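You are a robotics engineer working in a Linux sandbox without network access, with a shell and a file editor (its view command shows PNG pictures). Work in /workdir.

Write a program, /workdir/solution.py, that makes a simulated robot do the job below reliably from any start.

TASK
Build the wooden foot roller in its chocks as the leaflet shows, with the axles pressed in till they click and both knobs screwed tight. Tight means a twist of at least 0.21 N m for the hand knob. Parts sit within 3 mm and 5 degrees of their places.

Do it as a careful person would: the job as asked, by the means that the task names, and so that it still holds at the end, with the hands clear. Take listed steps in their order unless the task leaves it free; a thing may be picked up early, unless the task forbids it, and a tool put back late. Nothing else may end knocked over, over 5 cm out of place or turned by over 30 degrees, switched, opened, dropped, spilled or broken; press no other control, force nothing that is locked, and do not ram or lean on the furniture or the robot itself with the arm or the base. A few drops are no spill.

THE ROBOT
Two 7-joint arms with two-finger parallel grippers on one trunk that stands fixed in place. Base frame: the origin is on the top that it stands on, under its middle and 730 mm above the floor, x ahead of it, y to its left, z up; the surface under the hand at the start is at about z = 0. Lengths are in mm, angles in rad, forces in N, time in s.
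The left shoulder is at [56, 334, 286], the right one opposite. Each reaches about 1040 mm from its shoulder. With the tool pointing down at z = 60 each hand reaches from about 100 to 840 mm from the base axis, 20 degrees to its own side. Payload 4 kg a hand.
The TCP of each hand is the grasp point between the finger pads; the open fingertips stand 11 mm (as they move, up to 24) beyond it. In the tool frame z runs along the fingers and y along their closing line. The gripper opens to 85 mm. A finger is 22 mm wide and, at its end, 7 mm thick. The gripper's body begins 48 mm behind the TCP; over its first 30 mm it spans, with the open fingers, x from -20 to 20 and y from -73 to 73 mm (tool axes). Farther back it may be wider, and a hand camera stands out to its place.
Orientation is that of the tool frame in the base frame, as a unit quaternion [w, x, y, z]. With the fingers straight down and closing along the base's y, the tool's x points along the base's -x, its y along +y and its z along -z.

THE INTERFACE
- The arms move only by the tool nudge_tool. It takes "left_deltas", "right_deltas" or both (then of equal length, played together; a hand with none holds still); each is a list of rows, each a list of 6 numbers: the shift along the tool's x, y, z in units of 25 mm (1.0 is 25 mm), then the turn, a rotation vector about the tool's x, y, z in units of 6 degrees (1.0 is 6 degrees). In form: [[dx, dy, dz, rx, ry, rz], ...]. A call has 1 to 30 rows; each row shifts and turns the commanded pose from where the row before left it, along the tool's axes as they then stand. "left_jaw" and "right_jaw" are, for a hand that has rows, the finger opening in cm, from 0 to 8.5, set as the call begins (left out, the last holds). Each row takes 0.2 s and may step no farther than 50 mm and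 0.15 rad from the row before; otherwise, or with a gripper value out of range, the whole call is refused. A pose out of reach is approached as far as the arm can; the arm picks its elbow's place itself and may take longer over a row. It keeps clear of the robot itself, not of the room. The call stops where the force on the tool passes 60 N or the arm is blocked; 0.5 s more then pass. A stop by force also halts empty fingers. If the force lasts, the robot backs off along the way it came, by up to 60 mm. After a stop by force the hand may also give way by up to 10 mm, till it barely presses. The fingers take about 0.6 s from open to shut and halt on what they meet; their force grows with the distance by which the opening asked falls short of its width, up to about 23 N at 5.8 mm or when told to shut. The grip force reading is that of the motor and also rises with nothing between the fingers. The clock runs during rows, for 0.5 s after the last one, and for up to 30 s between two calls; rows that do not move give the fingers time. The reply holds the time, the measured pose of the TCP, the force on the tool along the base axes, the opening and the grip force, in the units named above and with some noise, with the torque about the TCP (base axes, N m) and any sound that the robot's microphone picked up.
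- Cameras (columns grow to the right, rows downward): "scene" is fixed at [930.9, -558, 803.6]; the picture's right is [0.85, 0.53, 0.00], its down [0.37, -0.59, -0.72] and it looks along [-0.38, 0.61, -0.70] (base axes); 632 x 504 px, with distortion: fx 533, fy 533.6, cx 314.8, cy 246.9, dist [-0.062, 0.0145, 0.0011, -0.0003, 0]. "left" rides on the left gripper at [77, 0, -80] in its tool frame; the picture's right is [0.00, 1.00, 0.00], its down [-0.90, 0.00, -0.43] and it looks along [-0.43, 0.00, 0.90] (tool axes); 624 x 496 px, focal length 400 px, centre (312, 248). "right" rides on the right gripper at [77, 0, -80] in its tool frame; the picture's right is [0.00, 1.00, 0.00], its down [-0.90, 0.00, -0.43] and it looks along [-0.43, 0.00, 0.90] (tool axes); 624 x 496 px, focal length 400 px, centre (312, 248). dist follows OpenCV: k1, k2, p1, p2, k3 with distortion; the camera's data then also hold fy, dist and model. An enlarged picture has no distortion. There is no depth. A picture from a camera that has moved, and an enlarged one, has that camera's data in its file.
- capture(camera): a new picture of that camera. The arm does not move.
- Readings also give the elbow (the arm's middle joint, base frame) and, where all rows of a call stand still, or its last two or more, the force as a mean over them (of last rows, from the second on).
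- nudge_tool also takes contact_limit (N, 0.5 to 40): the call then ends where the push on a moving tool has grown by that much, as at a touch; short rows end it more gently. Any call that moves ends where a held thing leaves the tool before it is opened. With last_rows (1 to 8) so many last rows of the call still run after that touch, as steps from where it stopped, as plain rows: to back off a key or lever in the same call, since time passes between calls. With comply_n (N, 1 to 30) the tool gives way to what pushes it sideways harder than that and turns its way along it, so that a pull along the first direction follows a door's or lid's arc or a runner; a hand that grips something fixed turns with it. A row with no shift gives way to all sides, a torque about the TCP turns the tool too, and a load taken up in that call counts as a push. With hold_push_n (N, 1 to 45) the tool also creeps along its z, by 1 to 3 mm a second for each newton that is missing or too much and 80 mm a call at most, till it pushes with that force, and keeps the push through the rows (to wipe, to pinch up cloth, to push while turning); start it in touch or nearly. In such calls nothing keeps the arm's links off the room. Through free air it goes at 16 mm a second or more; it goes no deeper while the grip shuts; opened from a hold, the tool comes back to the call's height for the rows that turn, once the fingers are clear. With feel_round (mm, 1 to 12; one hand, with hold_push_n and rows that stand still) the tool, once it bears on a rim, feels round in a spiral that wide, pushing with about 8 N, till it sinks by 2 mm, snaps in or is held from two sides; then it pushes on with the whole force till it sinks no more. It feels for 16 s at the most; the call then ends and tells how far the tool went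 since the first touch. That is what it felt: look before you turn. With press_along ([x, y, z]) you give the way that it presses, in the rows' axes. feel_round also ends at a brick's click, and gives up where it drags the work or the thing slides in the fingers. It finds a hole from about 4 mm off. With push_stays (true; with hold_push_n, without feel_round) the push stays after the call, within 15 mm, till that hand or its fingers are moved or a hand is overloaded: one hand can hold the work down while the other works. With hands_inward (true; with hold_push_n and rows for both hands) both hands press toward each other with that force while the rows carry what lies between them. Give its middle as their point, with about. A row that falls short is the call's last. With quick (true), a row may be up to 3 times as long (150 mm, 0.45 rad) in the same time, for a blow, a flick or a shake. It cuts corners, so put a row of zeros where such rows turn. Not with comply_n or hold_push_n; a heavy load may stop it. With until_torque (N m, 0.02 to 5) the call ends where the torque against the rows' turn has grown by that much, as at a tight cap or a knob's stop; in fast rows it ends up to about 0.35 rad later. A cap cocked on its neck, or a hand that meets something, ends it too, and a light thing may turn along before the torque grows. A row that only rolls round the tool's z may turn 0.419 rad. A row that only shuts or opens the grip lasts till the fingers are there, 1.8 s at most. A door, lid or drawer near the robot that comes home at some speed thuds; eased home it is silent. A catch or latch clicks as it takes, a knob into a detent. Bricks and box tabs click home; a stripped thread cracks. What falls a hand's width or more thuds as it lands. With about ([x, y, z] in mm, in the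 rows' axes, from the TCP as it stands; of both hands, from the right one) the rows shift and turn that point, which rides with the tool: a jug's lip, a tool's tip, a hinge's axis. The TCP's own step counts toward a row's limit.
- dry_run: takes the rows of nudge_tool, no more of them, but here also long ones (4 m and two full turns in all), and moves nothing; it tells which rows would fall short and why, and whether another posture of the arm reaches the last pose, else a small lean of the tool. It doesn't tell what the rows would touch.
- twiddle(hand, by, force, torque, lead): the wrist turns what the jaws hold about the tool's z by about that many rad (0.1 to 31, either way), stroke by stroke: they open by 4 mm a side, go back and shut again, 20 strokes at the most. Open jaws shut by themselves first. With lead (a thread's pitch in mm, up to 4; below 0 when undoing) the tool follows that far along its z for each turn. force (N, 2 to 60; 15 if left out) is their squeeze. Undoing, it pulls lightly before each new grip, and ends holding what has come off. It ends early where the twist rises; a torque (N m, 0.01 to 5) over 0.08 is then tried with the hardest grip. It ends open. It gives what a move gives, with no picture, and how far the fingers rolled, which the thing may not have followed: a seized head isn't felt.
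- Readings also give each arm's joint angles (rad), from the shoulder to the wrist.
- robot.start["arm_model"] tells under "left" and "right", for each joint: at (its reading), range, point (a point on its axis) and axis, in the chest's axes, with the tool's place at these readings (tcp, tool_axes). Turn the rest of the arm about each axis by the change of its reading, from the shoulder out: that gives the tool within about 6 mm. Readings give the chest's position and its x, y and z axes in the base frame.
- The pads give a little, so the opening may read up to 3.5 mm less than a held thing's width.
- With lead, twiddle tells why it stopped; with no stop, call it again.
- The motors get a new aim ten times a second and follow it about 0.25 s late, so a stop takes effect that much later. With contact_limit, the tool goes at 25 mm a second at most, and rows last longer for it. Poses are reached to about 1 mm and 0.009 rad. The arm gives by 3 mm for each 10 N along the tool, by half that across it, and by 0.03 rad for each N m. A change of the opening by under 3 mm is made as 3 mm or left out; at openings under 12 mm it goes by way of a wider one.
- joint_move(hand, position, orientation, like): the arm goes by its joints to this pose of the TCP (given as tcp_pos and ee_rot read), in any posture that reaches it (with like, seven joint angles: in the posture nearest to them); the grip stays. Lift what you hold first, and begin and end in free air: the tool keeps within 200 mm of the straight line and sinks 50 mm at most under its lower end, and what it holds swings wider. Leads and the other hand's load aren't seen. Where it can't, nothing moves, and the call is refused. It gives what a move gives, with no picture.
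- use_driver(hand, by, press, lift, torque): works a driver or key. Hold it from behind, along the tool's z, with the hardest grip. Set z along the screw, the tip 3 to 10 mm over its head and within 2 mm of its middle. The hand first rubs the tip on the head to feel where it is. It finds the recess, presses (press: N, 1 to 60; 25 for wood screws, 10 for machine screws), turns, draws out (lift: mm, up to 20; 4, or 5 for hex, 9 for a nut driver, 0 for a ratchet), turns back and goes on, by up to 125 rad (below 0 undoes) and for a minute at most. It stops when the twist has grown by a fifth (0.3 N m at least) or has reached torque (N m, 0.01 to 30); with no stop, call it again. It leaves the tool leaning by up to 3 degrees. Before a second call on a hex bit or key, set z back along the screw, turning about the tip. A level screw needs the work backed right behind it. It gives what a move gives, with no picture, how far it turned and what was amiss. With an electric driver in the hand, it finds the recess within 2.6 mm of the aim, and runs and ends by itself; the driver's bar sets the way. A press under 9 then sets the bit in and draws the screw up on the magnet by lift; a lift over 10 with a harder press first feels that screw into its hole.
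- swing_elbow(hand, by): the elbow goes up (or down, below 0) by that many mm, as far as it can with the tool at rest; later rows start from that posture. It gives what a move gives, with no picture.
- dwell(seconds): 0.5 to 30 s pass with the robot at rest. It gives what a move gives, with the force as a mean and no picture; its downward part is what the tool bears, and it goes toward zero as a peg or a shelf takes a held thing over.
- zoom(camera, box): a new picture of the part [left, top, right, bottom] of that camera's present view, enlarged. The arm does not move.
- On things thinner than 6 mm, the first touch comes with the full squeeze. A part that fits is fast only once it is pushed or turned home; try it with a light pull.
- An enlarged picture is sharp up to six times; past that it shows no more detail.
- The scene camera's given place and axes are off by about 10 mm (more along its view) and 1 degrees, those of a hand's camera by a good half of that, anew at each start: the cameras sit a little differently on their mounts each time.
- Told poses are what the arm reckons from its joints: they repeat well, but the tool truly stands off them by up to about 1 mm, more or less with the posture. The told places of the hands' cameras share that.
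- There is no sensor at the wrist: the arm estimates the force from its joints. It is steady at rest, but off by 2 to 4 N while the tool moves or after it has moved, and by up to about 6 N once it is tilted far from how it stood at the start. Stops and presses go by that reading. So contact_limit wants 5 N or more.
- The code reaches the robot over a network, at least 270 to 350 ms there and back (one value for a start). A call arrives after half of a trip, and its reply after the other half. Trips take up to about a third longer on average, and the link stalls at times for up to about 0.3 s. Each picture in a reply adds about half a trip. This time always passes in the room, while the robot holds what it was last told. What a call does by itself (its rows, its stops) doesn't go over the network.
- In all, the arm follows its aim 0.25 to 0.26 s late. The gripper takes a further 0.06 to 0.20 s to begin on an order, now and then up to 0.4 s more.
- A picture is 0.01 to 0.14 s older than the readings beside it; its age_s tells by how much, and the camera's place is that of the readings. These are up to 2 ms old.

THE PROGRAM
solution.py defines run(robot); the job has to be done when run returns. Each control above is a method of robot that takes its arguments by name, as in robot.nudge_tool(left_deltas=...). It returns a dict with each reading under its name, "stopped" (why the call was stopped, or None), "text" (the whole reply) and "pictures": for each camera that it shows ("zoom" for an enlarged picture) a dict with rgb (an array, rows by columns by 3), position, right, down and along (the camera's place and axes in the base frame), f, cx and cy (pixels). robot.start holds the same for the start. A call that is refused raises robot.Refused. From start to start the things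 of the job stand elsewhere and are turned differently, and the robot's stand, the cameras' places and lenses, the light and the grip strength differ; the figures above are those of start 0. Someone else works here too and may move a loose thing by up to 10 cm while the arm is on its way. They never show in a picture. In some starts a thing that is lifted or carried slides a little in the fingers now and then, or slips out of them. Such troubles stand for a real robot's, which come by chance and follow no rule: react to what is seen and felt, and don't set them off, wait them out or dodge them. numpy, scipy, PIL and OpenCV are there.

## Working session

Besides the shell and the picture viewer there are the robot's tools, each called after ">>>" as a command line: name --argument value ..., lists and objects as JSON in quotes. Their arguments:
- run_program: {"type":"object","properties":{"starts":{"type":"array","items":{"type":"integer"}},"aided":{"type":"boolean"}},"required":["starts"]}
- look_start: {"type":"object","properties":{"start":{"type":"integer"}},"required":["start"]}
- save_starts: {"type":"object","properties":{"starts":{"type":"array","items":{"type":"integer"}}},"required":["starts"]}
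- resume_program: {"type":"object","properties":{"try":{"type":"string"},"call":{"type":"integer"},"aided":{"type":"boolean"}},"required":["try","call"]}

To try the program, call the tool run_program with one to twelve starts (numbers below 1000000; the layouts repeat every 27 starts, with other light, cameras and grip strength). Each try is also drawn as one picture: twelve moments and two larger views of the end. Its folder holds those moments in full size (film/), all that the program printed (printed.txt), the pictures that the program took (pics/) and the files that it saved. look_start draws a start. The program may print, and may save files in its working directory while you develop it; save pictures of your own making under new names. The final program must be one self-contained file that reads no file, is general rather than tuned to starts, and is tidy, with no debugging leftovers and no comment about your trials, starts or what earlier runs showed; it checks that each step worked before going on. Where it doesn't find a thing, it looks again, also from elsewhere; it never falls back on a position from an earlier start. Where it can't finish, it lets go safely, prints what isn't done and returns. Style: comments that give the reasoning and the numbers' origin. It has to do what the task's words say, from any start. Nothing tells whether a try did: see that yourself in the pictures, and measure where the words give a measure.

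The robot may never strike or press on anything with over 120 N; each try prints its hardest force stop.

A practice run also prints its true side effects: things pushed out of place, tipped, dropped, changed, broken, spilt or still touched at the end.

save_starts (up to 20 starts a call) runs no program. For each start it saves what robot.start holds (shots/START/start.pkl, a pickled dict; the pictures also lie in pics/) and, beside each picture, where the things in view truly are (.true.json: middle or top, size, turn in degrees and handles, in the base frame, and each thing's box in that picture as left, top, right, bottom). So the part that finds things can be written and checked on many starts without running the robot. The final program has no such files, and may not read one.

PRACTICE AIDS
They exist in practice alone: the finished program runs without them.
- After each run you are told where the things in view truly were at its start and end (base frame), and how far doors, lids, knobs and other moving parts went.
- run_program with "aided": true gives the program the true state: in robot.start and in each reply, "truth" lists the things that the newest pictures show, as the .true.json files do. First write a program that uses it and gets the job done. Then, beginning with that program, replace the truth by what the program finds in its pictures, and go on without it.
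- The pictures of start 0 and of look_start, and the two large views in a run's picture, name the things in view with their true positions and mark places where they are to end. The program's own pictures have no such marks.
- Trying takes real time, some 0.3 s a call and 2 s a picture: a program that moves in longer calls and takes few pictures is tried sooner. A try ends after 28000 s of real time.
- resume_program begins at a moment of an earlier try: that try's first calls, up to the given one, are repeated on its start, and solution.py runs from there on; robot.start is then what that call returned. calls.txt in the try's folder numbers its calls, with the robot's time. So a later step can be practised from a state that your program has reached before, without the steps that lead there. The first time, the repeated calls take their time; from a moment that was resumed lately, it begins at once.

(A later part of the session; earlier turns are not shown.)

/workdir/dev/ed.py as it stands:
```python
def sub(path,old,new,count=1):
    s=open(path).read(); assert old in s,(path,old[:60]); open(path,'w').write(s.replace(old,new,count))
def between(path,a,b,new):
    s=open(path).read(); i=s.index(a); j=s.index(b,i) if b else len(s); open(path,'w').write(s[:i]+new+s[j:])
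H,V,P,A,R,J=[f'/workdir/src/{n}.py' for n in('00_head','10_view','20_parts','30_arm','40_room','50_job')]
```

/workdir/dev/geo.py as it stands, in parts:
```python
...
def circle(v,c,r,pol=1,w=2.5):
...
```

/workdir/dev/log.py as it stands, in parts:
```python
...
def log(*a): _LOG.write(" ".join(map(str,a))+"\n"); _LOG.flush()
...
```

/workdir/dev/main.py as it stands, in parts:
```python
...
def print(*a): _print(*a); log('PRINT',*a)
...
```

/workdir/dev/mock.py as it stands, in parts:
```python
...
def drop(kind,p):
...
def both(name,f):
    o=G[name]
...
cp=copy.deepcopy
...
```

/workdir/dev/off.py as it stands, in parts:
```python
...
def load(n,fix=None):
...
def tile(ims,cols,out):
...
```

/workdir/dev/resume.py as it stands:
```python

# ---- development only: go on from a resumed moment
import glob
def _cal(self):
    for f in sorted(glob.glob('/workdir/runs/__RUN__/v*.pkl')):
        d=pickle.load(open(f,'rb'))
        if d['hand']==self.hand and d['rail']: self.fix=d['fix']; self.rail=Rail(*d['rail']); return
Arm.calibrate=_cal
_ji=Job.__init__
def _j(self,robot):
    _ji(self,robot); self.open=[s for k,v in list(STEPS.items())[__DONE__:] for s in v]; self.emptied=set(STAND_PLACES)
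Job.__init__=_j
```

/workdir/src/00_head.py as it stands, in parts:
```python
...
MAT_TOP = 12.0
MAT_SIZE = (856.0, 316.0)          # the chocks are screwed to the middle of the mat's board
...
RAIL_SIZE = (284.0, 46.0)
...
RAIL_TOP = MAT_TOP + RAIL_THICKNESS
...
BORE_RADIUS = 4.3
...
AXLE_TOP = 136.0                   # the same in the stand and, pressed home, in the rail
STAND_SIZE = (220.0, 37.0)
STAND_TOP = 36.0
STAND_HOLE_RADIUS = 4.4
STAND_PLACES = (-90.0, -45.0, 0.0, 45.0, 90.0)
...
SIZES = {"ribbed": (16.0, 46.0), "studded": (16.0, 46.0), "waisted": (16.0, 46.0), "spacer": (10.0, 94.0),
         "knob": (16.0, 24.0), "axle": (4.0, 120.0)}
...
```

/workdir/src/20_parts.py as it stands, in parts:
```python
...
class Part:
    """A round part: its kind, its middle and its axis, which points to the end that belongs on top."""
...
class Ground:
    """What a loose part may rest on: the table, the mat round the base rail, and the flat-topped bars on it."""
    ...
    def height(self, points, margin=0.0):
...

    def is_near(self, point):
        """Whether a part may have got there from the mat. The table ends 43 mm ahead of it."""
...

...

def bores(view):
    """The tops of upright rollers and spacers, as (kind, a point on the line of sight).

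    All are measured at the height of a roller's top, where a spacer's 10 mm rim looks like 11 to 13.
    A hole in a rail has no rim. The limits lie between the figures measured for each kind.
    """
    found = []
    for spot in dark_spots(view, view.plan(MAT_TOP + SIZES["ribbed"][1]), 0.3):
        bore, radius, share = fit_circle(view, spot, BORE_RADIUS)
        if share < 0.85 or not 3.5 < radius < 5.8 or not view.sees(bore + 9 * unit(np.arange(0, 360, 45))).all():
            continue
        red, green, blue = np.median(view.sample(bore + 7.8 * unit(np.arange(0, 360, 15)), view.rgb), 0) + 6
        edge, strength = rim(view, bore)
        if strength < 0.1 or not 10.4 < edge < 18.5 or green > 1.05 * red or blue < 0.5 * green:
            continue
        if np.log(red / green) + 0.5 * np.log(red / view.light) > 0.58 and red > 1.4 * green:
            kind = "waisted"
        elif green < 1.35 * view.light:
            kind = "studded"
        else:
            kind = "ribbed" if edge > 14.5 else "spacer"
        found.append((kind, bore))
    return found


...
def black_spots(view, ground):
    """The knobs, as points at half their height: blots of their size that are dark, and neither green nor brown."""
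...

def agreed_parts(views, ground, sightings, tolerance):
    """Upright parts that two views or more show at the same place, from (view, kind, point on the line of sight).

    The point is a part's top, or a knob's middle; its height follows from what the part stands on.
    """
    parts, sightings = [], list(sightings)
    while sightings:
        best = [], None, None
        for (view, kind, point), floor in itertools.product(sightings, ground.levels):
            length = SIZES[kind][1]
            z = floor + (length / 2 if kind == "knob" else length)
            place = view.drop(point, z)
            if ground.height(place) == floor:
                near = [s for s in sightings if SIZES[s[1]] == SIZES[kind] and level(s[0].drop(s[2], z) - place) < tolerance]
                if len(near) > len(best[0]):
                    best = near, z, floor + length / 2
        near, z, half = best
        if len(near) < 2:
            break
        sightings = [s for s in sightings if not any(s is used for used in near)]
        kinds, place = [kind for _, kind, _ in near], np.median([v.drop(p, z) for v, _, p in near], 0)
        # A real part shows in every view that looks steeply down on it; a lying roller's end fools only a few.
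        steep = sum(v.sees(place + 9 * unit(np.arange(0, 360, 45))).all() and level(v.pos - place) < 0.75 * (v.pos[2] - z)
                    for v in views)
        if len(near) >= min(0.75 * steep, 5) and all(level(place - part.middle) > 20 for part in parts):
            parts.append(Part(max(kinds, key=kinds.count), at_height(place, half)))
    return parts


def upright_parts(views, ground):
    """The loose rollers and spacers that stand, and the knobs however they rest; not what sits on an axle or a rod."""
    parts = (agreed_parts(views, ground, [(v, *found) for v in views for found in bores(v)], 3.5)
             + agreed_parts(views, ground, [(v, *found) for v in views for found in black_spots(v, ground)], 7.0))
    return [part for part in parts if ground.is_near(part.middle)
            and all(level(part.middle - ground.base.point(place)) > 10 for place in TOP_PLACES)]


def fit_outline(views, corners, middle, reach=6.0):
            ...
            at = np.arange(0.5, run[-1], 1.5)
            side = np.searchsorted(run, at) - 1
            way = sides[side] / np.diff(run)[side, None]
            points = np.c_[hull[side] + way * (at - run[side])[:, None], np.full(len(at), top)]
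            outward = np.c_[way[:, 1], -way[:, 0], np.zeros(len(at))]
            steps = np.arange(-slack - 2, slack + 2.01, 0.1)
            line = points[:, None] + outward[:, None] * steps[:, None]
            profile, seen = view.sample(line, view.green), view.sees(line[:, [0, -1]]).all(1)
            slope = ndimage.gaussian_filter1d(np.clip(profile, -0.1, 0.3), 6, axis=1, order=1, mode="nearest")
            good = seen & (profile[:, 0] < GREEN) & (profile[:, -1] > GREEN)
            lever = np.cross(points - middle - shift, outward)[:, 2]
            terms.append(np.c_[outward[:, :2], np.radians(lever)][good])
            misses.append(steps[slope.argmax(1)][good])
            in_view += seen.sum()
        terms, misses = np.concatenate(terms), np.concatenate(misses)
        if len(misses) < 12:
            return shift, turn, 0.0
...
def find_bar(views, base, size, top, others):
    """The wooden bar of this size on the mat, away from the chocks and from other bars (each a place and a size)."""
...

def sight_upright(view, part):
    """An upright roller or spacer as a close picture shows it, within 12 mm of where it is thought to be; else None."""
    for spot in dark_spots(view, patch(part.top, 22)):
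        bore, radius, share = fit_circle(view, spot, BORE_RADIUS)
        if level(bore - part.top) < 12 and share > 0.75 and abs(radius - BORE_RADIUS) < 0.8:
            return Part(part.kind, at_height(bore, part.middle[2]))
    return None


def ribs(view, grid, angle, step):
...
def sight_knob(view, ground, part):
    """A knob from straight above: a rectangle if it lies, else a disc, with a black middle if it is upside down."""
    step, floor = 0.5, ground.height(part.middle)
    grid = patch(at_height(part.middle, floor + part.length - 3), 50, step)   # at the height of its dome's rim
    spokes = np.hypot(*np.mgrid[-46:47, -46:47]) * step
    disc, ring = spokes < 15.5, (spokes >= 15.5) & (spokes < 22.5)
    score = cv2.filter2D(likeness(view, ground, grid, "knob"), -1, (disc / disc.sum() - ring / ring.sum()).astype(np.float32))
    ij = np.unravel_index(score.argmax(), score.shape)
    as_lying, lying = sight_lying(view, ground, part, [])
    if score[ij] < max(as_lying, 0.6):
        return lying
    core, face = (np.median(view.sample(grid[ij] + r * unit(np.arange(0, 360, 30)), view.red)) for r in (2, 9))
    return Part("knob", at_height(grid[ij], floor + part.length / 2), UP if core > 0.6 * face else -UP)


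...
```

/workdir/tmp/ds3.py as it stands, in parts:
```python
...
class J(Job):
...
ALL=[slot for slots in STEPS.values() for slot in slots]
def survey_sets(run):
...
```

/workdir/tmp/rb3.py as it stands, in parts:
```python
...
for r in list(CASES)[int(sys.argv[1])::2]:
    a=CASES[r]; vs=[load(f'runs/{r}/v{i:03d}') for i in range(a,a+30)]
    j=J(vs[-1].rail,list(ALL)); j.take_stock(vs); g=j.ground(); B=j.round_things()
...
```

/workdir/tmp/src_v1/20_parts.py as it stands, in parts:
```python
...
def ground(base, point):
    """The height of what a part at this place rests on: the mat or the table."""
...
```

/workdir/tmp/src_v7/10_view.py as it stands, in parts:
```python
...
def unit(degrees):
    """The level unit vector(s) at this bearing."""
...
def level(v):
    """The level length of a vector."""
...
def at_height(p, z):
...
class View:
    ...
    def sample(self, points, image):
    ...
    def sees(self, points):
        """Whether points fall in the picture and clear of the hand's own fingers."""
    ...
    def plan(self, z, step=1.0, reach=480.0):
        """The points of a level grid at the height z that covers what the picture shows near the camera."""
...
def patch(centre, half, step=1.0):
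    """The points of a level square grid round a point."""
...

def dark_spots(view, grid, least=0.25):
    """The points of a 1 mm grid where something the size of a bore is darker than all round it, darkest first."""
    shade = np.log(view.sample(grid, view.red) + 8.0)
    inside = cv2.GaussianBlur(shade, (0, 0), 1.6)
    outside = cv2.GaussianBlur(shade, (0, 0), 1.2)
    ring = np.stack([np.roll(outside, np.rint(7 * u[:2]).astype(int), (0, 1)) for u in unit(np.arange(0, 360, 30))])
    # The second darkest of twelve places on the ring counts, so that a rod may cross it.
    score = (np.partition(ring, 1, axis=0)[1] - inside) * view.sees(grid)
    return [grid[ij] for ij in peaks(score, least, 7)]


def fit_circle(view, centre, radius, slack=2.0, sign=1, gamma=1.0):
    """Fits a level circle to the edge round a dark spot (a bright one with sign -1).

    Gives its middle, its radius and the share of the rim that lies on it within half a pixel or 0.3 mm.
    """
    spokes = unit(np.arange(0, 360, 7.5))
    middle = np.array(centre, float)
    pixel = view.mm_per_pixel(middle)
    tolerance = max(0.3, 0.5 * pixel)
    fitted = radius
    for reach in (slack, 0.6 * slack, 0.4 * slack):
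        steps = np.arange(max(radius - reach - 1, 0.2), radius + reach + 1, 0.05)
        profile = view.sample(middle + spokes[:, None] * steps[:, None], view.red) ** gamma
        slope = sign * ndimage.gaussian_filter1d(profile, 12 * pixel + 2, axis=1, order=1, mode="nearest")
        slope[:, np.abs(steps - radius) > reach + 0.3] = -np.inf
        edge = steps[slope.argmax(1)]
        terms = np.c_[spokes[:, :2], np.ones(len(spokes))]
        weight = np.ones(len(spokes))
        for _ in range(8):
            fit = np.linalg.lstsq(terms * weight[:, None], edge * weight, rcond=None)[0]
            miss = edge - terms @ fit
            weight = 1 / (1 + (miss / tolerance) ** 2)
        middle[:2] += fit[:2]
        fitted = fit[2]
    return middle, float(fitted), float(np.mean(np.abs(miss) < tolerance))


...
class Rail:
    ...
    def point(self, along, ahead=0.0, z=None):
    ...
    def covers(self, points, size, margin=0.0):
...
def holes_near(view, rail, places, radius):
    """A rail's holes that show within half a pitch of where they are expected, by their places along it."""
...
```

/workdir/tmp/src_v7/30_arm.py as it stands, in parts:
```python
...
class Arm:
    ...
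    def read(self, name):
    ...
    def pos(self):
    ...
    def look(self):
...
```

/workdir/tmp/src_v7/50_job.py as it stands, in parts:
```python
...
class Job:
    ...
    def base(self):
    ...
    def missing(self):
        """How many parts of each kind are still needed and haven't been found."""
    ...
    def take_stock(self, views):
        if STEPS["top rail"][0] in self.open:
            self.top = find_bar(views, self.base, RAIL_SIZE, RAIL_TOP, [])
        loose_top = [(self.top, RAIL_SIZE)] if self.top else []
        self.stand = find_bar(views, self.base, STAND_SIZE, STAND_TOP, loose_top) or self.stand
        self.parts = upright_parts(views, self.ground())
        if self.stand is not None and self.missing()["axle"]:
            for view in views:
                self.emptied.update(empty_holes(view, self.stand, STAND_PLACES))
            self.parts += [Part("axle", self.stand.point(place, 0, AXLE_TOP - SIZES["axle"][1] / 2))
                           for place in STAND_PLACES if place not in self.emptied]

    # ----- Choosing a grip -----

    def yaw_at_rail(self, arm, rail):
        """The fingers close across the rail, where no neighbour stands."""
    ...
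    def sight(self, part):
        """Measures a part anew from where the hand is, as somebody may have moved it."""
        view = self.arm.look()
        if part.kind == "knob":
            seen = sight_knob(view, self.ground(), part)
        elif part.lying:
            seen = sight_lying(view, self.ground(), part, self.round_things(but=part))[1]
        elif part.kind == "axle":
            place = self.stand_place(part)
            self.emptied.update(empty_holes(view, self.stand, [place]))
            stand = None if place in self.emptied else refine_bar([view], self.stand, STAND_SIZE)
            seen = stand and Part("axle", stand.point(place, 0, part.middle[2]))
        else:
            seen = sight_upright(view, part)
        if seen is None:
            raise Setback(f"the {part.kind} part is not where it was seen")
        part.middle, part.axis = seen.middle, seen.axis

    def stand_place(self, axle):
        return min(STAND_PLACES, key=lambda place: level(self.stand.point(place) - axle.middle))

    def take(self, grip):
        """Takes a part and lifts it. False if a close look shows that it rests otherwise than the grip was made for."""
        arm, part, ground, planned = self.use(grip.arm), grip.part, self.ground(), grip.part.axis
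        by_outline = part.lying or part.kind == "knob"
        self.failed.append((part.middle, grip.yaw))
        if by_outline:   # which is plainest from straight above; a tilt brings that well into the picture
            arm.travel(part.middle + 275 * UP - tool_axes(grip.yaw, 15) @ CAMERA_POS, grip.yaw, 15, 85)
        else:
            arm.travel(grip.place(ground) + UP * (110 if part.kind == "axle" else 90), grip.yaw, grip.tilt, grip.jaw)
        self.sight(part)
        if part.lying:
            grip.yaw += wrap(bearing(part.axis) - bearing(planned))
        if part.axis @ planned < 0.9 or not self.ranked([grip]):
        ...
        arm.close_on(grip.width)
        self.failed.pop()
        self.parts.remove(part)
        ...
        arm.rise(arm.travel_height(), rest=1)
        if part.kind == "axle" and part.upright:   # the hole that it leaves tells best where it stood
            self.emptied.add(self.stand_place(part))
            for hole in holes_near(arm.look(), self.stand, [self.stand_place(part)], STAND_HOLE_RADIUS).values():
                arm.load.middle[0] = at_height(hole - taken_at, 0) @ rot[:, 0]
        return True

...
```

View /workdir/tmp/o.png

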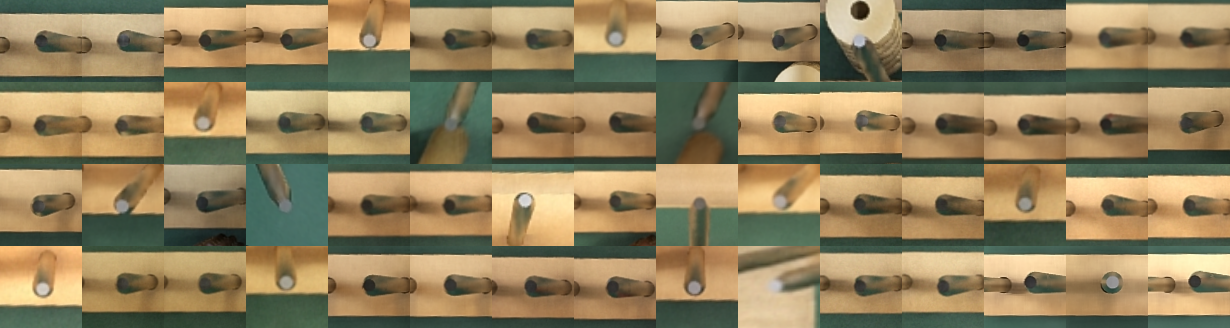

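```bash
cd /workdir; cat > tmp/p.py <<'E'
from ed import *
# fit_circle: unused options out
sub(V,'''def fit_circle(view, centre, radius, slack=2.0, sign=1, gamma=1.0):
    """Fits a level circle to the edge round a dark spot (a bright one with sign -1).
''','''def fit_circle(view, centre, radius, slack=2.0):
    """Fits a level circle to the edge round a dark spot.
''')
sub(V,"view.red) ** gamma","view.red)")
sub(V,"slope = sign * ndimage","slope = ndimage")
sub(V,'''def dark_spots(view, grid, least=0.25):
    """The points of a 1 mm grid where something the size of a bore is darker than all round it, darkest first."""
    shade = np.log(view.sample(grid, view.red) + 8.0)
''','''def spots(view, grid, least=0.25, pale=False):
    """The points of a 1 mm grid where something the size of a bore is darker (or paler) than all round it, best first."""
    shade = -np.log(view.sample(grid, view.rgb)[..., 2] + 8.0) if pale else np.log(view.sample(grid, view.red) + 8.0)
''')
import re
for f in (V,P,A,R,J):
    s=open(f).read(); s=s.replace('dark_spots(','small_spots(').replace('def spots(','def small_spots('); open(f,'w').write(s)
sub(P,'''def agreed_parts(views, ground, sightings, tolerance):
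    """Upright parts that two views or more show at the same place, from (view, kind, point on the line of sight).

    The point is a part's top, or a knob's middle; its height follows from what the part stands on.
    """
    parts, sightings = [], list(sightings)
''','''def axle_tops(view):
    """The tops of upright axles. They mirror the ceiling, except from straight above, where they mirror the hand."""
    return [("axle", spot) for spot in small_spots(view, view.plan(AXLE_TOP), pale=True)]


def upright_parts(views, ground, finder, tolerance=3.5):
    """The loose upright parts that two views or more show at the same place; not what sits on an axle or a rod.

    The finder gives points on the lines of sight to their tops, or to knobs' middles; the height follows from the ground.
    """
    parts, sightings = [], [(view, kind, point) for view in views for kind, point in finder(view)]
''')
s=open(P).read()
a=s.index("    return parts\n\n\ndef upright_parts(views, ground):"); b=s.index("    return [part for part in parts if ground.is_near(part.middle)")
s=s[:a]+s[b:]
open(P,'w').write(s)
sub(P,'''def sight_upright(view, part):
    """An upright roller or spacer as a close picture shows it, within 12 mm of where it is thought to be; else None."""
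    for spot in small_spots(view, patch(part.top, 22)):
        bore, radius, share = fit_circle(view, spot, BORE_RADIUS)
        if level(bore - part.top) < 12 and share > 0.75 and abs(radius - BORE_RADIUS) < 0.8:
            return Part(part.kind, at_height(bore, part.middle[2]))
    return None
''','''def sight_upright(view, part):
    """An upright part as a close picture shows it, within 12 mm of where it is thought to be; else None."""
    if part.kind == "axle":
        tops = small_spots(view, patch(part.top, 22), 0.15, pale=True)
    else:
        circles = [fit_circle(view, spot, BORE_RADIUS) for spot in small_spots(view, patch(part.top, 22))]
        tops = [bore for bore, radius, share in circles if share > 0.75 and abs(radius - BORE_RADIUS) < 0.8]
    return next((Part(part.kind, at_height(top, part.middle[2])) for top in tops if level(top - part.top) < 12), None)
''')
sub(J,'''        self.parts = upright_parts(views, self.ground())
''','''        ground = self.ground()
        self.parts = upright_parts(views, ground, bores) + upright_parts(views, ground, lambda v: black_spots(v, ground), 7.0)
''')
sub(J,'''                           for place in STAND_PLACES if place not in self.emptied]
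''','''                           for place in STAND_PLACES if place not in self.emptied]
        if self.missing()["axle"]:   # a dropped one may land on its flat end and stay standing
            strays = [axle for axle in upright_parts(views, ground, axle_tops) if self.stand_place(axle) is None]
            self.parts += strays[:self.missing()["axle"]]
''')
sub(J,'''        view = self.arm.look()
        if part.kind == "knob":''','''        view, place = self.arm.look(), self.stand_place(part)
        if part.kind == "knob":''')
sub(J,'''        elif part.kind == "axle":
            place = self.stand_place(part)
''','''        elif place is not None:
''')
sub(J,'''    def stand_place(self, axle):
        return min(STAND_PLACES, key=lambda place: level(self.stand.point(place) - axle.middle))
''','''    def stand_place(self, part):
        """The place along the stand of the hole in which an axle stands; None for any other part."""
        places = STAND_PLACES if self.stand is not None and part.kind == "axle" and part.upright else ()
        return next((place for place in places if level(self.stand.point(place) - part.middle) < 12), None)
''')
sub(J,'''        if part.kind == "axle" and part.upright:   # the hole that it leaves tells best where it stood
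            self.emptied.add(self.stand_place(part))
            for hole in holes_near(arm.look(), self.stand, [self.stand_place(part)], STAND_HOLE_RADIUS).values():
''','''        if place is not None:   # the hole that an axle leaves tells best where it stood
            self.emptied.add(place)
            for hole in holes_near(arm.look(), self.stand, [place], STAND_HOLE_RADIUS).values():
''')
sub(J,'''        by_outline = part.lying or part.kind == "knob"
''','''        by_outline, place = part.lying or part.kind == "knob", self.stand_place(part)
''')
E
PYTHONPATH=dev python3 tmp/p.py; grep -n "dark_spots\|upright_parts\|agreed_parts" -r dev/*.py src/*.py | cut -c1-150; sed -n '/^def axle_tops/,/^def fit_outline/p' src/20_parts.py
cat > tmp/at2.py <<'E'
import sys; sys.path.insert(0,'dev'); sys.path.insert(0,'tmp')
from ds3 import *
cv2.setNumThreads(1)
runs=sorted(os.path.basename(r) for r in glob.glob('runs/02[059]_*'))[int(sys.argv[1])::2]
for r in runs:
    for s in survey_sets(r)[:4]:
        if len(s)<10: continue
        vs=[load(n) for n in s]; j=J(vs[-1].rail,list(ALL)); j.top=find_bar(vs,j.base,RAIL_SIZE,RAIL_TOP,[]); j.stand=find_bar(vs,j.base,STAND_SIZE,STAND_TOP,[(j.top,RAIL_SIZE)] if j.top else [])
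        o=[[a.middle.round().tolist() for a in upright_parts(w,j.ground(),axle_tops) if j.stand_place(a) is None] for w in ([vs[:10],vs] if len(vs)>10 else [vs])]
        if any(o): print(r,s[0][-4:],len(vs),o,flush=True)
E
(python3 tmp/at2.py 0 > tmp/r0.txt 2>&1 &) ; timeout 550 python3 tmp/at2.py 1 > tmp/r1.txt 2>&1; sleep 8; cat tmp/r0.txt tmp/r1.txt
```

```text
dev/mock.py:88:both('upright_parts',lambda v,g:[cp(p) if p.kind!='knob' else Part('knob',at_height(p.middle,g.height(p.middle)+12)) for p in W if p.ki
src/20_parts.py:168:def upright_parts(views, ground, finder, tolerance=3.5):
src/50_job.py:123:        self.parts = upright_parts(views, ground, bores) + upright_parts(views, ground, lambda v: black_spots(v, ground), 7.0)
src/50_job.py:130:            strays = [axle for axle in upright_parts(views, ground, axle_tops) if self.stand_place(axle) is None]
def axle_tops(view):
    """The tops of upright axles. They mirror the ceiling, except from straight above, where they mirror the hand."""
    return [("axle", spot) for spot in small_spots(view, view.plan(AXLE_TOP), pale=True)]


def upright_parts(views, ground, finder, tolerance=3.5):
    """The loose upright parts that two views or more show at the same place; not what sits on an axle or a rod.

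    The finder gives points on the lines of sight to their tops, or to knobs' middles; the height follows from the ground.
    """
    parts, sightings = [], [(view, kind, point) for view in views for kind, point in finder(view)]
    while sightings:
        best = [], None, None
        for (view, kind, point), floor in itertools.product(sightings, ground.levels):
            length = SIZES[kind][1]
            z = floor + (length / 2 if kind == "knob" else length)
            place = view.drop(point, z)
            if ground.height(place) == floor:
                near = [s for s in sightings if SIZES[s[1]] == SIZES[kind] and level(s[0].drop(s[2], z) - place) < tolerance]
                if len(near) > len(best[0]):
                    best = near, z, floor + length / 2
        near, z, half = best
        if len(near) < 2:
            break
        sightings = [s for s in sightings if not any(s is used for used in near)]
        kinds, place = [kind for _, kind, _ in near], np.median([v.drop(p, z) for v, _, p in near], 0)
        # A real part shows in every view that looks steeply down on it; a lying roller's end fools only a few.
        steep = sum(v.sees(place + 9 * unit(np.arange(0, 360, 45))).all() and level(v.pos - place) < 0.75 * (v.pos[2] - z)
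                    for v in views)
        if len(near) >= min(0.75 * steep, 5) and all(level(place - part.middle) > 20 for part in parts):
            parts.append(Part(max(kinds, key=kinds.count), at_height(place, half)))
    return [part for part in parts if ground.is_near(part.middle)
            and all(level(part.middle - ground.base.point(place)) > 10 for place in TOP_PLACES)]


def fit_outline(views, corners, middle, reach=6.0):
020_start46 v013 30 [[[344.0, 25.0, 60.0], [346.0, 3.0, 60.0]], [[303.0, -10.0, 60.0]]]
020_start52 v013 10 [[[358.0, -41.0, 60.0], [360.0, -16.0, 60.0]]]
020_start52 v035 10 [[[339.0, -57.0, 60.0], [340.0, -23.0, 60.0]]]
020_start52 v065 10 [[[340.0, -35.0, 60.0], [338.0, -58.0, 60.0]]]
020_start63 v013 10 [[[363.0, -51.0, 60.0], [368.0, -5.0, 72.0], [369.0, -27.0, 60.0]]]
020_start65 v013 30 [[[347.0, 20.0, 60.0], [347.0, 44.0, 60.0]], [[313.0, 31.0, 60.0], [347.0, 20.0, 60.0], [347.0, 44.0, 60.0], [307.0, 56.0, 60.0]]]
020_start65 v059 30 [[[324.0, 60.0, 60.0], [338.0, 0.0, 60.0]], [[300.0, 23.0, 60.0], [298.0, 49.0, 60.0]]]
020_start65 v111 10 [[[523.0, -53.0, 88.0], [327.0, 48.0, 60.0], [338.0, 0.0, 60.0]]]
025_start55 v013 10 [[[350.0, 8.0, 60.0], [352.0, -15.0, 60.0]]]
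025_start55 v029 30 [[[332.0, 13.0, 60.0], [330.0, -9.0, 60.0], [503.0, -211.0, 82.0], [329.0, 50.0, 60.0]], [[277.0, -141.0, 60.0], [302.0, 13.0, 60.0]]]
025_start55 v063 30 [[[332.0, 13.0, 60.0], [503.0, -212.0, 82.0], [329.0, 50.0, 60.0], [331.0, -10.0, 60.0]], [[276.0, -130.0, 60.0], [305.0, 3.0, 60.0]]]
020_start61 v013 30 [[[359.0, 15.0, 60.0], [376.0, -0.0, 72.0], [379.0, 21.0, 72.0], [356.0, -8.0, 60.0]], [[284.0, -105.0, 60.0], [286.0, -81.0, 60.0], [381.0, 41.0, 72.0], [331.0, 37.0, 60.0]]]
020_start61 v055 30 [[[356.0, 6.0, 60.0], [353.0, 30.0, 60.0], [352.0, 67.0, 60.0], [351.0, -17.0, 60.0]], [[284.0, -105.0, 60.0], [285.0, -81.0, 60.0], [281.0, 4.0, 60.0]]]
020_start61 v093 30 [[[348.0, 7.0, 60.0], [351.0, 31.0, 60.0], [287.0, -117.0, 60.0], [352.0, 66.0, 60.0]], [[284.0, -105.0, 60.0], [285.0, -81.0, 60.0], [323.0, 5.0, 60.0], [283.0, 3.0, 60.0]]]
020_start61 v127 30 [[[519.0, -83.0, 88.0], [351.0, 7.0, 60.0], [352.0, 30.0, 60.0], [288.0, -116.0, 60.0]], [[285.0, -105.0, 60.0], [286.0, -80.0, 60.0]]]
020_start64 v013 10 [[[377.0, -127.0, 72.0], [369.0, -79.0, 72.0]]]
```

```bash
cd /workdir; pkill -f at2.py; cat > tmp/p.py <<'E'
from ed import *
sub(P,'''def axle_tops(view):
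    """The tops of upright axles. They mirror the ceiling, except from straight above, where they mirror the hand."""
    return [("axle", spot) for spot in small_spots(view, view.plan(AXLE_TOP), pale=True)]
''','''def axle_tops(view, ground):
    """The pale tops of axles that stand on the mat, short of its edge, over which the leaflet's white may lean."""
    tops = small_spots(view, view.plan(MAT_TOP + SIZES["axle"][1]), pale=True)
    return [("axle", top) for top in tops if ground.base.covers(top, MAT_SIZE, -25)]
''')
sub(P,"for kind, point in finder(view)]","for kind, point in finder(view, ground)]")
sub(P,"def bores(view):","def bores(view, ground):")
sub(P,'''        found.append((kind, bore))
    return found
''','''        found.append((kind, bore))
    return found
''')
sub(J,"upright_parts(views, ground, lambda v: black_spots(v, ground), 7.0)","upright_parts(views, ground, black_spots, 7.0)")
sub(J,'''            strays = [axle for axle in upright_parts(views, ground, axle_tops) if self.stand_place(axle) is None]
''','''            strays = [axle for axle in upright_parts(views, Ground(self.base, []), axle_tops) if self.stand_place(axle) is None]
''')
E
PYTHONPATH=dev python3 tmp/p.py; sed -i 's/upright_parts(w,j.ground(),axle_tops)/upright_parts(w,Ground(j.base,[]),axle_tops)/; s/^runs=sorted(\(.*\))\[int/runs=sorted(\1)[::-1][int/' tmp/at2.py
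(timeout 560 python3 tmp/at2.py 0 > tmp/r0.txt 2>&1 &) ; timeout 560 python3 tmp/at2.py 1 > tmp/r1.txt 2>&1; sleep 8; cat tmp/r0.txt tmp/r1.txt; pgrep -f at2.py
```

```text
029_start92 v052 30 [[[477.0, -124.0, 72.0], [503.0, -111.0, 72.0]], [[477.0, -124.0, 72.0]]]
029_start88 v087 30 [[[467.0, 138.0, 72.0]], []]
029_start88 v119 30 [[], [[434.0, 142.0, 72.0]]]
029_start86 v051 30 [[[419.0, -158.0, 72.0], [453.0, -212.0, 72.0]], []]
029_start86 v089 30 [[[452.0, -212.0, 72.0], [486.0, 57.0, 72.0]], []]
029_start86 v130 10 [[[487.0, -209.0, 72.0], [453.0, -212.0, 72.0], [487.0, 58.0, 72.0]]]
029_start81 v056 30 [[[501.0, -114.0, 72.0]], [[556.0, 217.0, 72.0]]]
029_start81 v127 30 [[[501.0, -114.0, 72.0]], []]
029_start103 v031 30 [[[478.0, -217.0, 72.0]], [[477.0, -217.0, 72.0]]]bash:  8423 Killed                     timeout 560 python3 tmp/at2.py 1 > tmp/r1.txt 2>&1
```

```bash
cd /workdir; dmesg 2>/dev/null | tail -3 | cut -c1-200; cat > tmp/at3.py <<'E'
import sys; sys.path.insert(0,'dev'); sys.path.insert(0,'tmp')
from ds3 import *
import resource
for r,a,P in (('029_start92',52,(477,-124)),('029_start92',84,(477,-124)),('029_start92',114,(477,-124)),('029_start103',31,(477,-217)),('029_start103',63,(477,-217)),('029_start103',93,(477,-217)),('029_start88',119,(434,142)),('029_start81',56,(556,217))):
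    vs=[load(f'runs/{r}/v{i:03d}') for i in range(a,a+30)]; g=Ground(vs[-1].rail,[]); P=np.r_[P,132.]; o=[]
    for v in vs:
        if v.sees(P+9*unit(np.arange(0,360,45))).all():
            s=small_spots(v,patch(P,15),0.1,True); s2=small_spots(v,patch(P,15),0.25,True)
            o.append((round(np.degrees(np.arctan2(level(v.pos-P),v.pos[2]-132))),[round(level(x-P),1) for x in s2][:1] or ('w',[round(level(x-P),1) for x in s][:1])))
    print(r,a,o,resource.getrusage(0).ru_maxrss//1000,flush=True)
E
python3 tmp/at3.py
```

```text
029_start92 52 [(11, [0.0]), (31, [1.0]), (46, [0.0]), (28, [19.2]), (38, [1.0]), (41, [21.2])] 347
029_start92 84 [(11, [6.0]), (31, [6.0]), (46, [6.0]), (28, [19.2]), (38, [5.0]), (40, [6.1])] 562
029_start92 114 [(18, ('w', [])), (25, [6.1]), (40, ('w', [5.0])), (15, [7.1]), (23, [5.0]), (39, [5.0]), (41, ('w', [6.1]))] 565
029_start103 31 [(10, [1.0]), (30, [1.0]), (45, [1.0]), (28, [16.2]), (38, [1.0]), (43, [0.0])] 572
029_start103 63 [(10, [0.0]), (30, [1.0]), (45, [1.0]), (28, ('w', [15.7])), (38, [1.0]), (43, [1.0])] 581
029_start103 93 [(25, [1.0]), (40, [1.0]), (23, [1.0]), (39, [1.0]), (46, [1.0])] 583
029_start88 119 [(26, ('w', [])), (41, ('w', [])), (52, ('w', [])), (24, ('w', [])), (40, ('w', [])), (52, [2.0]), (47, ('w', []))] 583
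029_start81 56 [(24, [8.1]), (39, [10.2]), (51, ('w', [])), (49, [15.5]), (49, ('w', [])), (41, ('w', [])), (29, [3.2])] 583
```

```bash
cd /workdir; cat > tmp/p.py <<'E'
from ed import *
sub(P,'''def upright_parts(views, ground, finder, tolerance=3.5):
    """The loose upright parts that two views or more show at the same place; not what sits on an axle or a rod.
''','''def upright_parts(views, ground, finder, tolerance=3.5, least=2):
    """The loose upright parts that so many views at least show at the same place; not what sits on an axle or a rod.
''')
sub(P,"        if len(near) < 2:\n","        if len(near) < least:\n")
sub(J,'''            strays = [axle for axle in upright_parts(views, Ground(self.base, []), axle_tops) if self.stand_place(axle) is None]
            self.parts += strays[:self.missing()["axle"]]
''','''            axles = upright_parts(views, Ground(self.base, []), axle_tops, least=3)
            self.parts += [axle for axle in axles if self.stand_place(axle) is None][:self.missing()["axle"]]
''')
E
PYTHONPATH=dev python3 tmp/p.py; sed -i 's/,axle_tops) if/,axle_tops,least=3) if/; s/        if any(o): print/        import resource; m=resource.getrusage(0).ru_maxrss\/\/1000\n        if any(o) or m>900: print(m,end=" "); print/' tmp/at2.py; sed -i 's/\[int(sys.argv\[1\])::2\]/[int(sys.argv[1])::1]/' tmp/at2.py; timeout 570 python3 tmp/at2.py 0 2>&1 | cut -c1-200 | head -30
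```

```text
594 029_start92 v052 30 [[[477.0, -124.0, 72.0]], [[477.0, -124.0, 72.0]]]
```

```bash
cd /workdir; sed -i 's/        vs=\[load(n) for n in s\];/        vs=[load(n) for n in s[:30]];/; s/::1\]/::2]/' tmp/at2.py; (timeout 560 python3 tmp/at2.py 0 > tmp/r0.txt 2>&1 &) ; time timeout 560 python3 tmp/at2.py 1 > tmp/r1.txt 2>&1; sleep 8; cat tmp/r0.txt tmp/r1.txt; pgrep -f at2.py; sed -n 60,110p dev/mock.py | cut -c1-260; cat dev/mkr.sh; cat dev/inject.py
```

```text
594 029_start92 v052 30 [[[477.0, -124.0, 72.0]], [[477.0, -124.0, 72.0]]]
602 029_start92 v084 30 [[[477.0, -118.0, 72.0]], [[477.0, -118.0, 72.0]]]
610 020_start74 v055 30 [[], [[464.0, 216.0, 72.0]]]
592 029_start86 v051 30 [[[419.0, -158.0, 72.0]], []]
592 029_start86 v130 10 [[[487.0, -209.0, 72.0]]]
593 029_start103 v031 30 [[[478.0, -217.0, 72.0]], [[477.0, -217.0, 72.0]]]
593 029_start103 v063 30 [[[477.0, -217.0, 72.0]], [[477.0, -217.0, 72.0]]]
613 025_start77 v029 30 [[[471.0, -180.0, 72.0]], []]
624 020_start52 v065 10 [[[520.0, -65.0, 72.0]]]
        if 'contact_limit' in k and local('tap_home','arm') and p[2]<local('lower','target')[2]+(D:=local('tap_home','depth')*(rng.random()<10*P)):
            s.st[h+'_tcp_pos'][2]=local('lower','target')[2]+D; return s.rep(stopped='x',text='as much as was asked')
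        if 'contact_limit' in k and local('is_down','seat') is not None:
            s.st[h+'_tcp_pos'][2]=local('is_down','seat')[2]; return s.rep(stopped='x',text='as much as was asked')
        if 'contact_limit' in k and rng.random()<P: return s.rep(stopped='x',text='as much as was asked')
        return s.rep()
    def joint_move(s,hand,position,orientation,like): s.st[hand+'_tcp_pos']=position; s.st[hand+'_ee_rot']=orientation; return s.rep()
    def dry_run(s,**k): assert len(list(k.values())[0])<=30; return s.rep()
    def twiddle(s,**k): return s.rep()
    def dwell(s,**k): return s.rep()
    def capture(s,camera):
        if camera=="scene": return s.rep(truth=T)
        R=Ro.from_quat(np.roll(s.st[camera+'_ee_rot'],-1)).as_matrix(); A=R@CAMERA_AXES
        return s.rep(pictures={camera:{**s.start['pictures'][camera],'position':np.array(s.st[camera+'_tcp_pos'])+R@CAMERA_POS,'right':A[:,0],'down':A[:,1],'along':A[:,2]}})
done=set()
def both(name,f):
    o=G[name]
    def g(*a,**k):
        if name not in done and name!='lying_parts': done.add(name); o(*a,**k)
        return f(*a,**k)
    G[name]=g
cp=copy.deepcopy
def at(p):
    q=[q for q in W if q.kind==p.kind and level(q.middle-p.middle)<15]; return cp(q[0]) if q else None
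def sl(v,g,p,b):
    q=at(p)
    if q and q.kind not in ONE_WAY_UP and q.axis@p.axis<0: q.axis=-q.axis
    return 1,q
both('upright_parts',lambda v,g:[cp(p) if p.kind!='knob' else Part('knob',at_height(p.middle,g.height(p.middle)+12)) for p in W if p.kind=='knob' or(p.upright and p.kind!='axle')])
both('lying_parts',lambda v,g,kind,b,c,d:[Part(kind,p.middle,unit(bearing(p.axis)%180)) for p in W if p.kind==kind and p.lying])
both('find_base_rail',lambda v:base); both('adjust_camera',lambda v,r,f:(f,r,6,.1))
both('find_bar',lambda v,b,size,top,o:(job().top or Rail(at_height(tr['centre'],28),tr['yaw'])) if top==28 else stand)
both('refine_bar',lambda v,b,s:b); both('sight_upright',lambda v,p:at(p) if rng.random()>P/4 else None); both('find_top_rail',lambda v:job().top)
both('held_tip',lambda v,d:None); both('sight_lying',sl); both('sight_knob',lambda v,g,p:at(p))
both('holes_near',lambda v,r,pl,rad:{p:r.point(p) for p in pl if rad!=STAND_HOLE_RADIUS or not any(q.upright and level(q.middle-r.point(p))<3 for q in W)})
_f=Job.fetch; said=set()
def f2(self,parts):
    r=_f(self,parts)
    for p in parts:
        t=f"  STUCK {p.kind} {np.round(base.local(p.middle))} {p.axis.round(1)} near {[(q.kind,np.round(base.local(q.middle)).tolist()) for q in self.parts if q is not p and level(q.middle-p.middle)<130]} open {len(self.open)}"
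        if not r and t not in said: said.add(t); print(t)
    return r
Job.fetch=f2
m=M(); G['run'](m); print(m.n,'calls',os.getcwd())
# mkr.sh RUN steps_done "PLAN" [seed] [extra files] -> dev build that resumes
cd /workdir; sed "s/__PLAN__/$3/; s/default_rng(int(/default_rng(${4:-0}+int(/" dev/inject.py > tmp/inj.py; sed "s/__RUN__/$1/; s/__DONE__/$2/" dev/resume.py > tmp/res.py; ./build.sh dev/log.py dev/main.py tmp/inj.py tmp/res.py "${@:5}"

# ---- development only: drops on purpose. PLAN: kind -> list of (nth carry of that kind, phase)
_PLAN=__PLAN__
_lower=Job.lower; _cnt=collections.Counter(); _rng=[None]
def _state(j,tag):
    j.robot.capture(camera='scene'); T=j.robot.truth or []
    log('STATE',tag,[(t['name'][:6],np.round(j.base.local(t['centre'])).astype(int).tolist(),round(t['centre'][2]),t['tilt']) for t in T if t['tilt']>5 or (t['name']=='axle' and 0)])
def _l2(self,place,rim,bottom):
    arm=self.arm; k=arm.load.kind; k='roller' if k in('ribbed','studded','waisted') else k; _cnt[k]+=1
    if _rng[0] is None: _rng[0]=np.random.default_rng(int(abs(self.robot.start['right_tcp_pos'][1])*10))
    rng=_rng[0]
    if _cnt[k] not in _PLAN.get(k,()): return _lower(self,place,rim,bottom)
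    f=rng.uniform(-.1,1.2 if k!="rail" else .9); travel=arm.travel
    def t2(pos,yaw,*a,**kw):
        del arm.travel
        arm.rise(arm.travel_height())
        if f>=1:
            travel(pos,yaw); arm.move(jaw=arm.gap+14,rest=3,loaded=True)
        else:
            to=at_height(pos,arm.aim[2]); p=arm.aim+max(f,0)*(to-arm.aim); arm.move(p,arm.yaw+max(f,0)*(yaw-arm.yaw)); d=level(to-p)
            arm.move(p+min(60,d)*(to-p)/d*(f>0),jaw=arm.gap+14,step=40,rest=3,loaded=True)
        arm.load=None; arm.set_jaw(0); _state(self,f'INJECT {k} f={f:.2f}'); raise Setback('injected '+k)
    arm.travel=t2
    return _lower(self,place,rim,bottom)
Job.lower=_l2
real	1m51.790s
user	1m41.200s
sys	0m1.830s
```

```bash
cd /workdir; cat > tmp/at3.py <<'E'
import sys; sys.path.insert(0,'dev'); sys.path.insert(0,'tmp')
from ds3 import *
tiles=[]
for r,a,n,P in (('020_start74',55,30,(464,216)),('029_start86',51,10,(419,-158)),('029_start86',130,10,(487,-209)),('025_start77',29,10,(471,-180)),('020_start52',65,10,(520,-65))):
    vs=[load(f'runs/{r}/v{i:03d}') for i in range(a,a+n)]; P=np.r_[P,132.]; k=0
    for v in vs:
        if v.sees(P+9*unit(np.arange(0,360,45))).all() and k<8:
            g=patch(P,40,0.5); im=v.sample(g,v.rgb).copy(); cv2.circle(im,(80,80),12,(255,0,255),1); tiles.append(im); k+=1
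    tiles+=[tiles[0]*0]*(8-k)
tile(tiles,8,'tmp/o.png')
E
python3 tmp/at3.py
```

```text
(no output)
```

View /workdir/tmp/o.png

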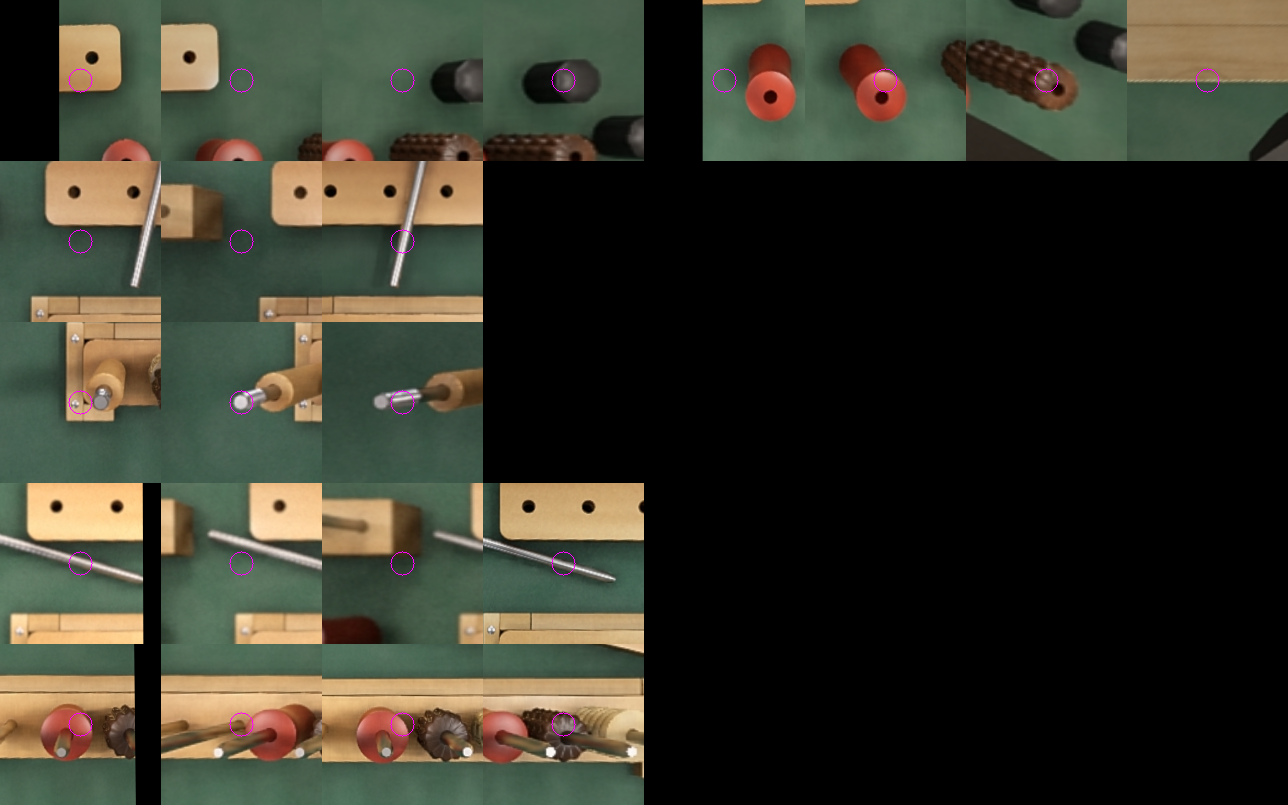

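```bash
cd /workdir; cat > tmp/p.py <<'E'
from ed import *
sub(P,'''                near = [s for s in sightings if SIZES[s[1]] == SIZES[kind] and level(s[0].drop(s[2], z) - place) < tolerance]
                if len(near) > len(best[0]):
                    best = near, z, floor + length / 2
''','''                near = {v: (v, k, p) for v, k, p in sightings
                        if SIZES[k] == SIZES[kind] and level(v.drop(p, z) - place) < tolerance}
                if len(near) > len(best[0]):
                    best = list(near.values()), z, floor + length / 2
''')
sub(P,"        sightings = [s for s in sightings if not any(s is used for used in near)]\n","        sightings = [s for s in sightings if not any(s[2] is point for _, _, point in near)]\n")
sub('dev/inject.py',"round(t['centre'][2]),t['tilt']) for t in T if t['tilt']>5 or (t['name']=='axle' and 0)]","round(t['centre'][2]),t.get('tilt',0)) for t in T if t.get('tilt',0)>5]")
sub('dev/mock.py',"""both('upright_parts',lambda v,g:[cp(p) if p.kind!='knob' else Part('knob',at_height(p.middle,g.height(p.middle)+12)) for p in W if p.kind=='knob' or(p.upright and p.kind!='axle')])""",
"""both('upright_parts',lambda v,g,f,*a,**k:[cp(p) if p.kind!='knob' else Part('knob',at_height(p.middle,g.height(p.middle)+12)) for p in W if {'bores':p.upright and p.kind not in('axle','knob'),'black_spots':p.kind=='knob','axle_tops':p.upright and p.kind=='axle'}[f.__name__]])""")
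E
PYTHONPATH=dev python3 tmp/p.py; (timeout 560 python3 tmp/at2.py 0 > tmp/r0.txt 2>&1 &) ; timeout 560 python3 tmp/at2.py 1 > tmp/r1.txt 2>&1; sleep 10; cat tmp/r0.txt tmp/r1.txt; sed -n 1,58p dev/mock.py | cut -c1-240; cat dev/resume.py; grep -n "229.7\|296.9" runs/029_start103/calls.txt runs/029_start92/calls.txt | head
```

```text
603 029_start92 v052 30 [[[477.0, -124.0, 72.0]], [[477.0, -124.0, 72.0]]]
604 029_start92 v084 30 [[[477.0, -118.0, 72.0]], [[477.0, -118.0, 72.0]]]
614 020_start74 v055 30 [[], [[464.0, 216.0, 72.0]]]
590 029_start86 v130 10 [[[487.0, -209.0, 72.0]]]
591 029_start103 v031 30 [[[478.0, -217.0, 72.0]], [[477.0, -217.0, 72.0]]]
591 029_start103 v063 30 [[[477.0, -217.0, 72.0]], [[477.0, -217.0, 72.0]]]
612 020_start52 v065 10 [[[520.0, -65.0, 72.0]]]
# control-flow test of solution.py with a kinematic mock and a simple world (vision results patched). args: layout seed p_touch p_slip
import sys,os,pickle,json,numpy as np,tempfile,copy
from scipy.spatial.transform import Rotation as Ro
arg=lambda i,d:type(d)(sys.argv[i]) if len(sys.argv)>i else d
n=arg(1,0); rng=np.random.default_rng(arg(2,0)); P=arg(3,0.); PS=arg(4,0.)
os.chdir(tempfile.mkdtemp()); G={'__name__':'sol'}; exec(compile(open('/workdir/solution.py').read(),'solution.py','exec'),G); globals().update({k:v for k,v in G.items() if not k.startswith('__') and k not in('print',)})
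th={}
for c in ['scene','left','right']:
    for t in json.load(open(f'/workdir/shots/{n}/pics/000_{c}.true.json'))['things']: th[(t['name'],tuple(t['centre']))]=t
T=list(th.values()); sp=[t['centre'] for t in T if t['name']=='spacer']; base=Rail([sp[0][0]-100,np.mean(sp,0)[1],28],90)
tr=[t for t in T if 'holes' in t['name']][0]; stand=Rail(base.point(-300,-95,36),90)
W=[Part(t['name'].split()[0],t['centre'],unit(t['yaw']+90.) if t['tilt']>45 else UP) for t in T if 'roller' in t['name'] or t['name']=='spacer']+[Part('knob',base.point(350,-90,24)),Part('knob',base.point(400,130,24))]
W+=[Part('axle',stand.point(p,0,76)) for p in STAND_PLACES]; held={}
def frames():
    f=sys._getframe()
    while f: yield f; f=f.f_back
def job(): return next(f.f_locals['self'] for f in frames() if isinstance(f.f_locals.get('self'),Job))
def local(fn,name): return next((f.f_locals.get(name) for f in frames() if f.f_code.co_name==fn),None)
def drop(kind,p):
    j=job(); g=j.ground()
    for _ in range(300):
        q=Part(kind,p+np.r_[rng.normal(0,40+_/4,2),0],unit(rng.uniform(0,360)) if rng.random()<.7 or kind=='axle' else UP*(rng.choice([1,-1]) if kind=='knob' else 1))
        if kind=='axle' and rng.random()<.4: q=Part(kind,base.point(rng.uniform(-80,60),rng.choice([-41,-60,-83])),unit(90.))
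        q.middle[2]=g.height(q.middle)+(q.radius if q.lying else q.length/2); pts=q.spine() if q.lying else q.middle[None]
        if base.covers(q.middle,MAT_SIZE) and min(b.beside(pts).min() for b in j.round_things())>q.radius: break
    W.append(q); print('  DROP',kind,np.round(base.local(q.middle)),int(q.middle[2]),q.axis.round(1))
class M:
    class Refused(Exception): pass
    def __init__(s):
        s.start=pickle.load(open(f'/workdir/shots/{n}/start.pkl','rb')); s.st={k:v for k,v in s.start.items() if k not in('pictures','arm_model')}; s.n=0
    def rep(s,**k): s.n+=1; return {'truth':T,**s.st,'time':0.,'text':'heard: snap rose to the torque every row is in reach','stopped':None,'pictures':{},**k}
    def nudge_tool(s,**k):
        h='left' if 'left_deltas' in k else 'right'; p=np.array(s.st[h+'_tcp_pos'],float); R=Ro.from_quat(np.roll(s.st[h+'_ee_rot'],-1)); assert 1<=len(k[h+'_deltas'])<=30
        for r in k[h+'_deltas']:
            r=np.array(r); assert np.linalg.norm(r[:3])<=2 and np.linalg.norm(r[3:])*6<=8.59,r
            p+=R.apply(r[:3]*25); R=R*Ro.from_rotvec(r[3:]*6,degrees=True)
        s.st[h+'_tcp_pos']=p.tolist(); s.st[h+'_ee_rot']=np.roll(R.as_quat(),1).tolist(); s.st[h+'_moment']=[0,0,0.5*np.any(np.array(k[h+'_deltas'])[:,5])]; R=R.as_matrix()
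        if local('shove','lane') and k.get('contact_limit')==15:
            q=min(W,key=lambda q:level(q.middle-local('shove','part').middle)); q.middle=q.middle+local('shove','length')*local('shove','way'); print('  shove',local('shove','length'),local('shove','aside'),local('shove','tilt'))
        if h+'_jaw' in k:
            assert 0<=k[h+'_jaw']<=8.5; w=local('close_on','width') or 0; gr=local('take','grip')
            if w and gr:
                q=min(W,key=lambda q:level(q.middle-gr.part.middle)); W.remove(q); held[h]=(q.kind,(q.middle-p)@R,q.axis@R)
                if not q.upright or gr.tilt: print('  take',h,q.kind,'yaw',round(gr.yaw),'tilt',gr.tilt,'turn',gr.turn,'along',gr.along,'ends' if gr.by_ends else '','cost',round(gr.cost))
            elif w and local('hand_over','load'):
                o=[x for x in held][0]; kind,m,a=held.pop(o); Ro_=Ro.from_quat(np.roll(s.st[o+'_ee_rot'],-1)); held[h]=(kind,(s.st[o+'_tcp_pos']+Ro_.apply(m)-p)@R,Ro_.apply(a)@R); print('  handed',np.round(held[h][1:],1).tolist())
            elif w and local('lower','load'): w=0
            elif k[h+'_jaw'] and h in held and not local('twist','arm') and not local('screw_knob','arm'):
                kind,m,a=held.pop(h); q=Part(kind,p+R@m,R@a)
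                if kind not in ONE_WAY_UP and q.axis[2]<-.5: q.axis=-q.axis
                if local('put_down','load'):
                    if kind=='axle' and not q.lying: q.axis=unit(bearing(q.axis))
                    print('  put',kind,np.round(base.local(q.middle)),round(q.middle[2]),q.axis.round(1)); q.middle[2]=12+(q.radius if q.lying else q.length/2); W.append(q)
                elif local('t2','yaw') is not None: drop(kind,p)
                else: assert q.upright and min(level(q.middle-base.point(x)) for x in TOP_PLACES)<3,(q.middle,q.axis)
            elif k[h+'_jaw'] and local('screw_knob','arm'): held.pop(h,None)
            s.st[h+'_finger_gap']=k[h+'_jaw']*10 or w
        elif h in held and rng.random()<PS and not local('screw_knob','arm') and not local('press_axle','before') is None or (h in held and h+'_jaw' not in k and not local('screw_knob','arm') and rng.random()<PS):

# ---- development only: go on from a resumed moment
import glob
def _cal(self):
    for f in sorted(glob.glob('/workdir/runs/__RUN__/v*.pkl')):
        d=pickle.load(open(f,'rb'))
        if d['hand']==self.hand and d['rail']: self.fix=d['fix']; self.rail=Rail(*d['rail']); return
Arm.calibrate=_cal
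_ji=Job.__init__
def _j(self,robot):
    _ji(self,robot); self.open=[s for k,v in list(STEPS.items())[__DONE__:] for s in v]; self.emptied=set(STAND_PLACES)
Job.__init__=_j
runs/029_start103/calls.txt:122:122 229.7 s nudge_tool
runs/029_start92/calls.txt:167:167 296.9 s nudge_tool
runs/029_start92/calls.txt:705:705 1229.7 s nudge_tool
```

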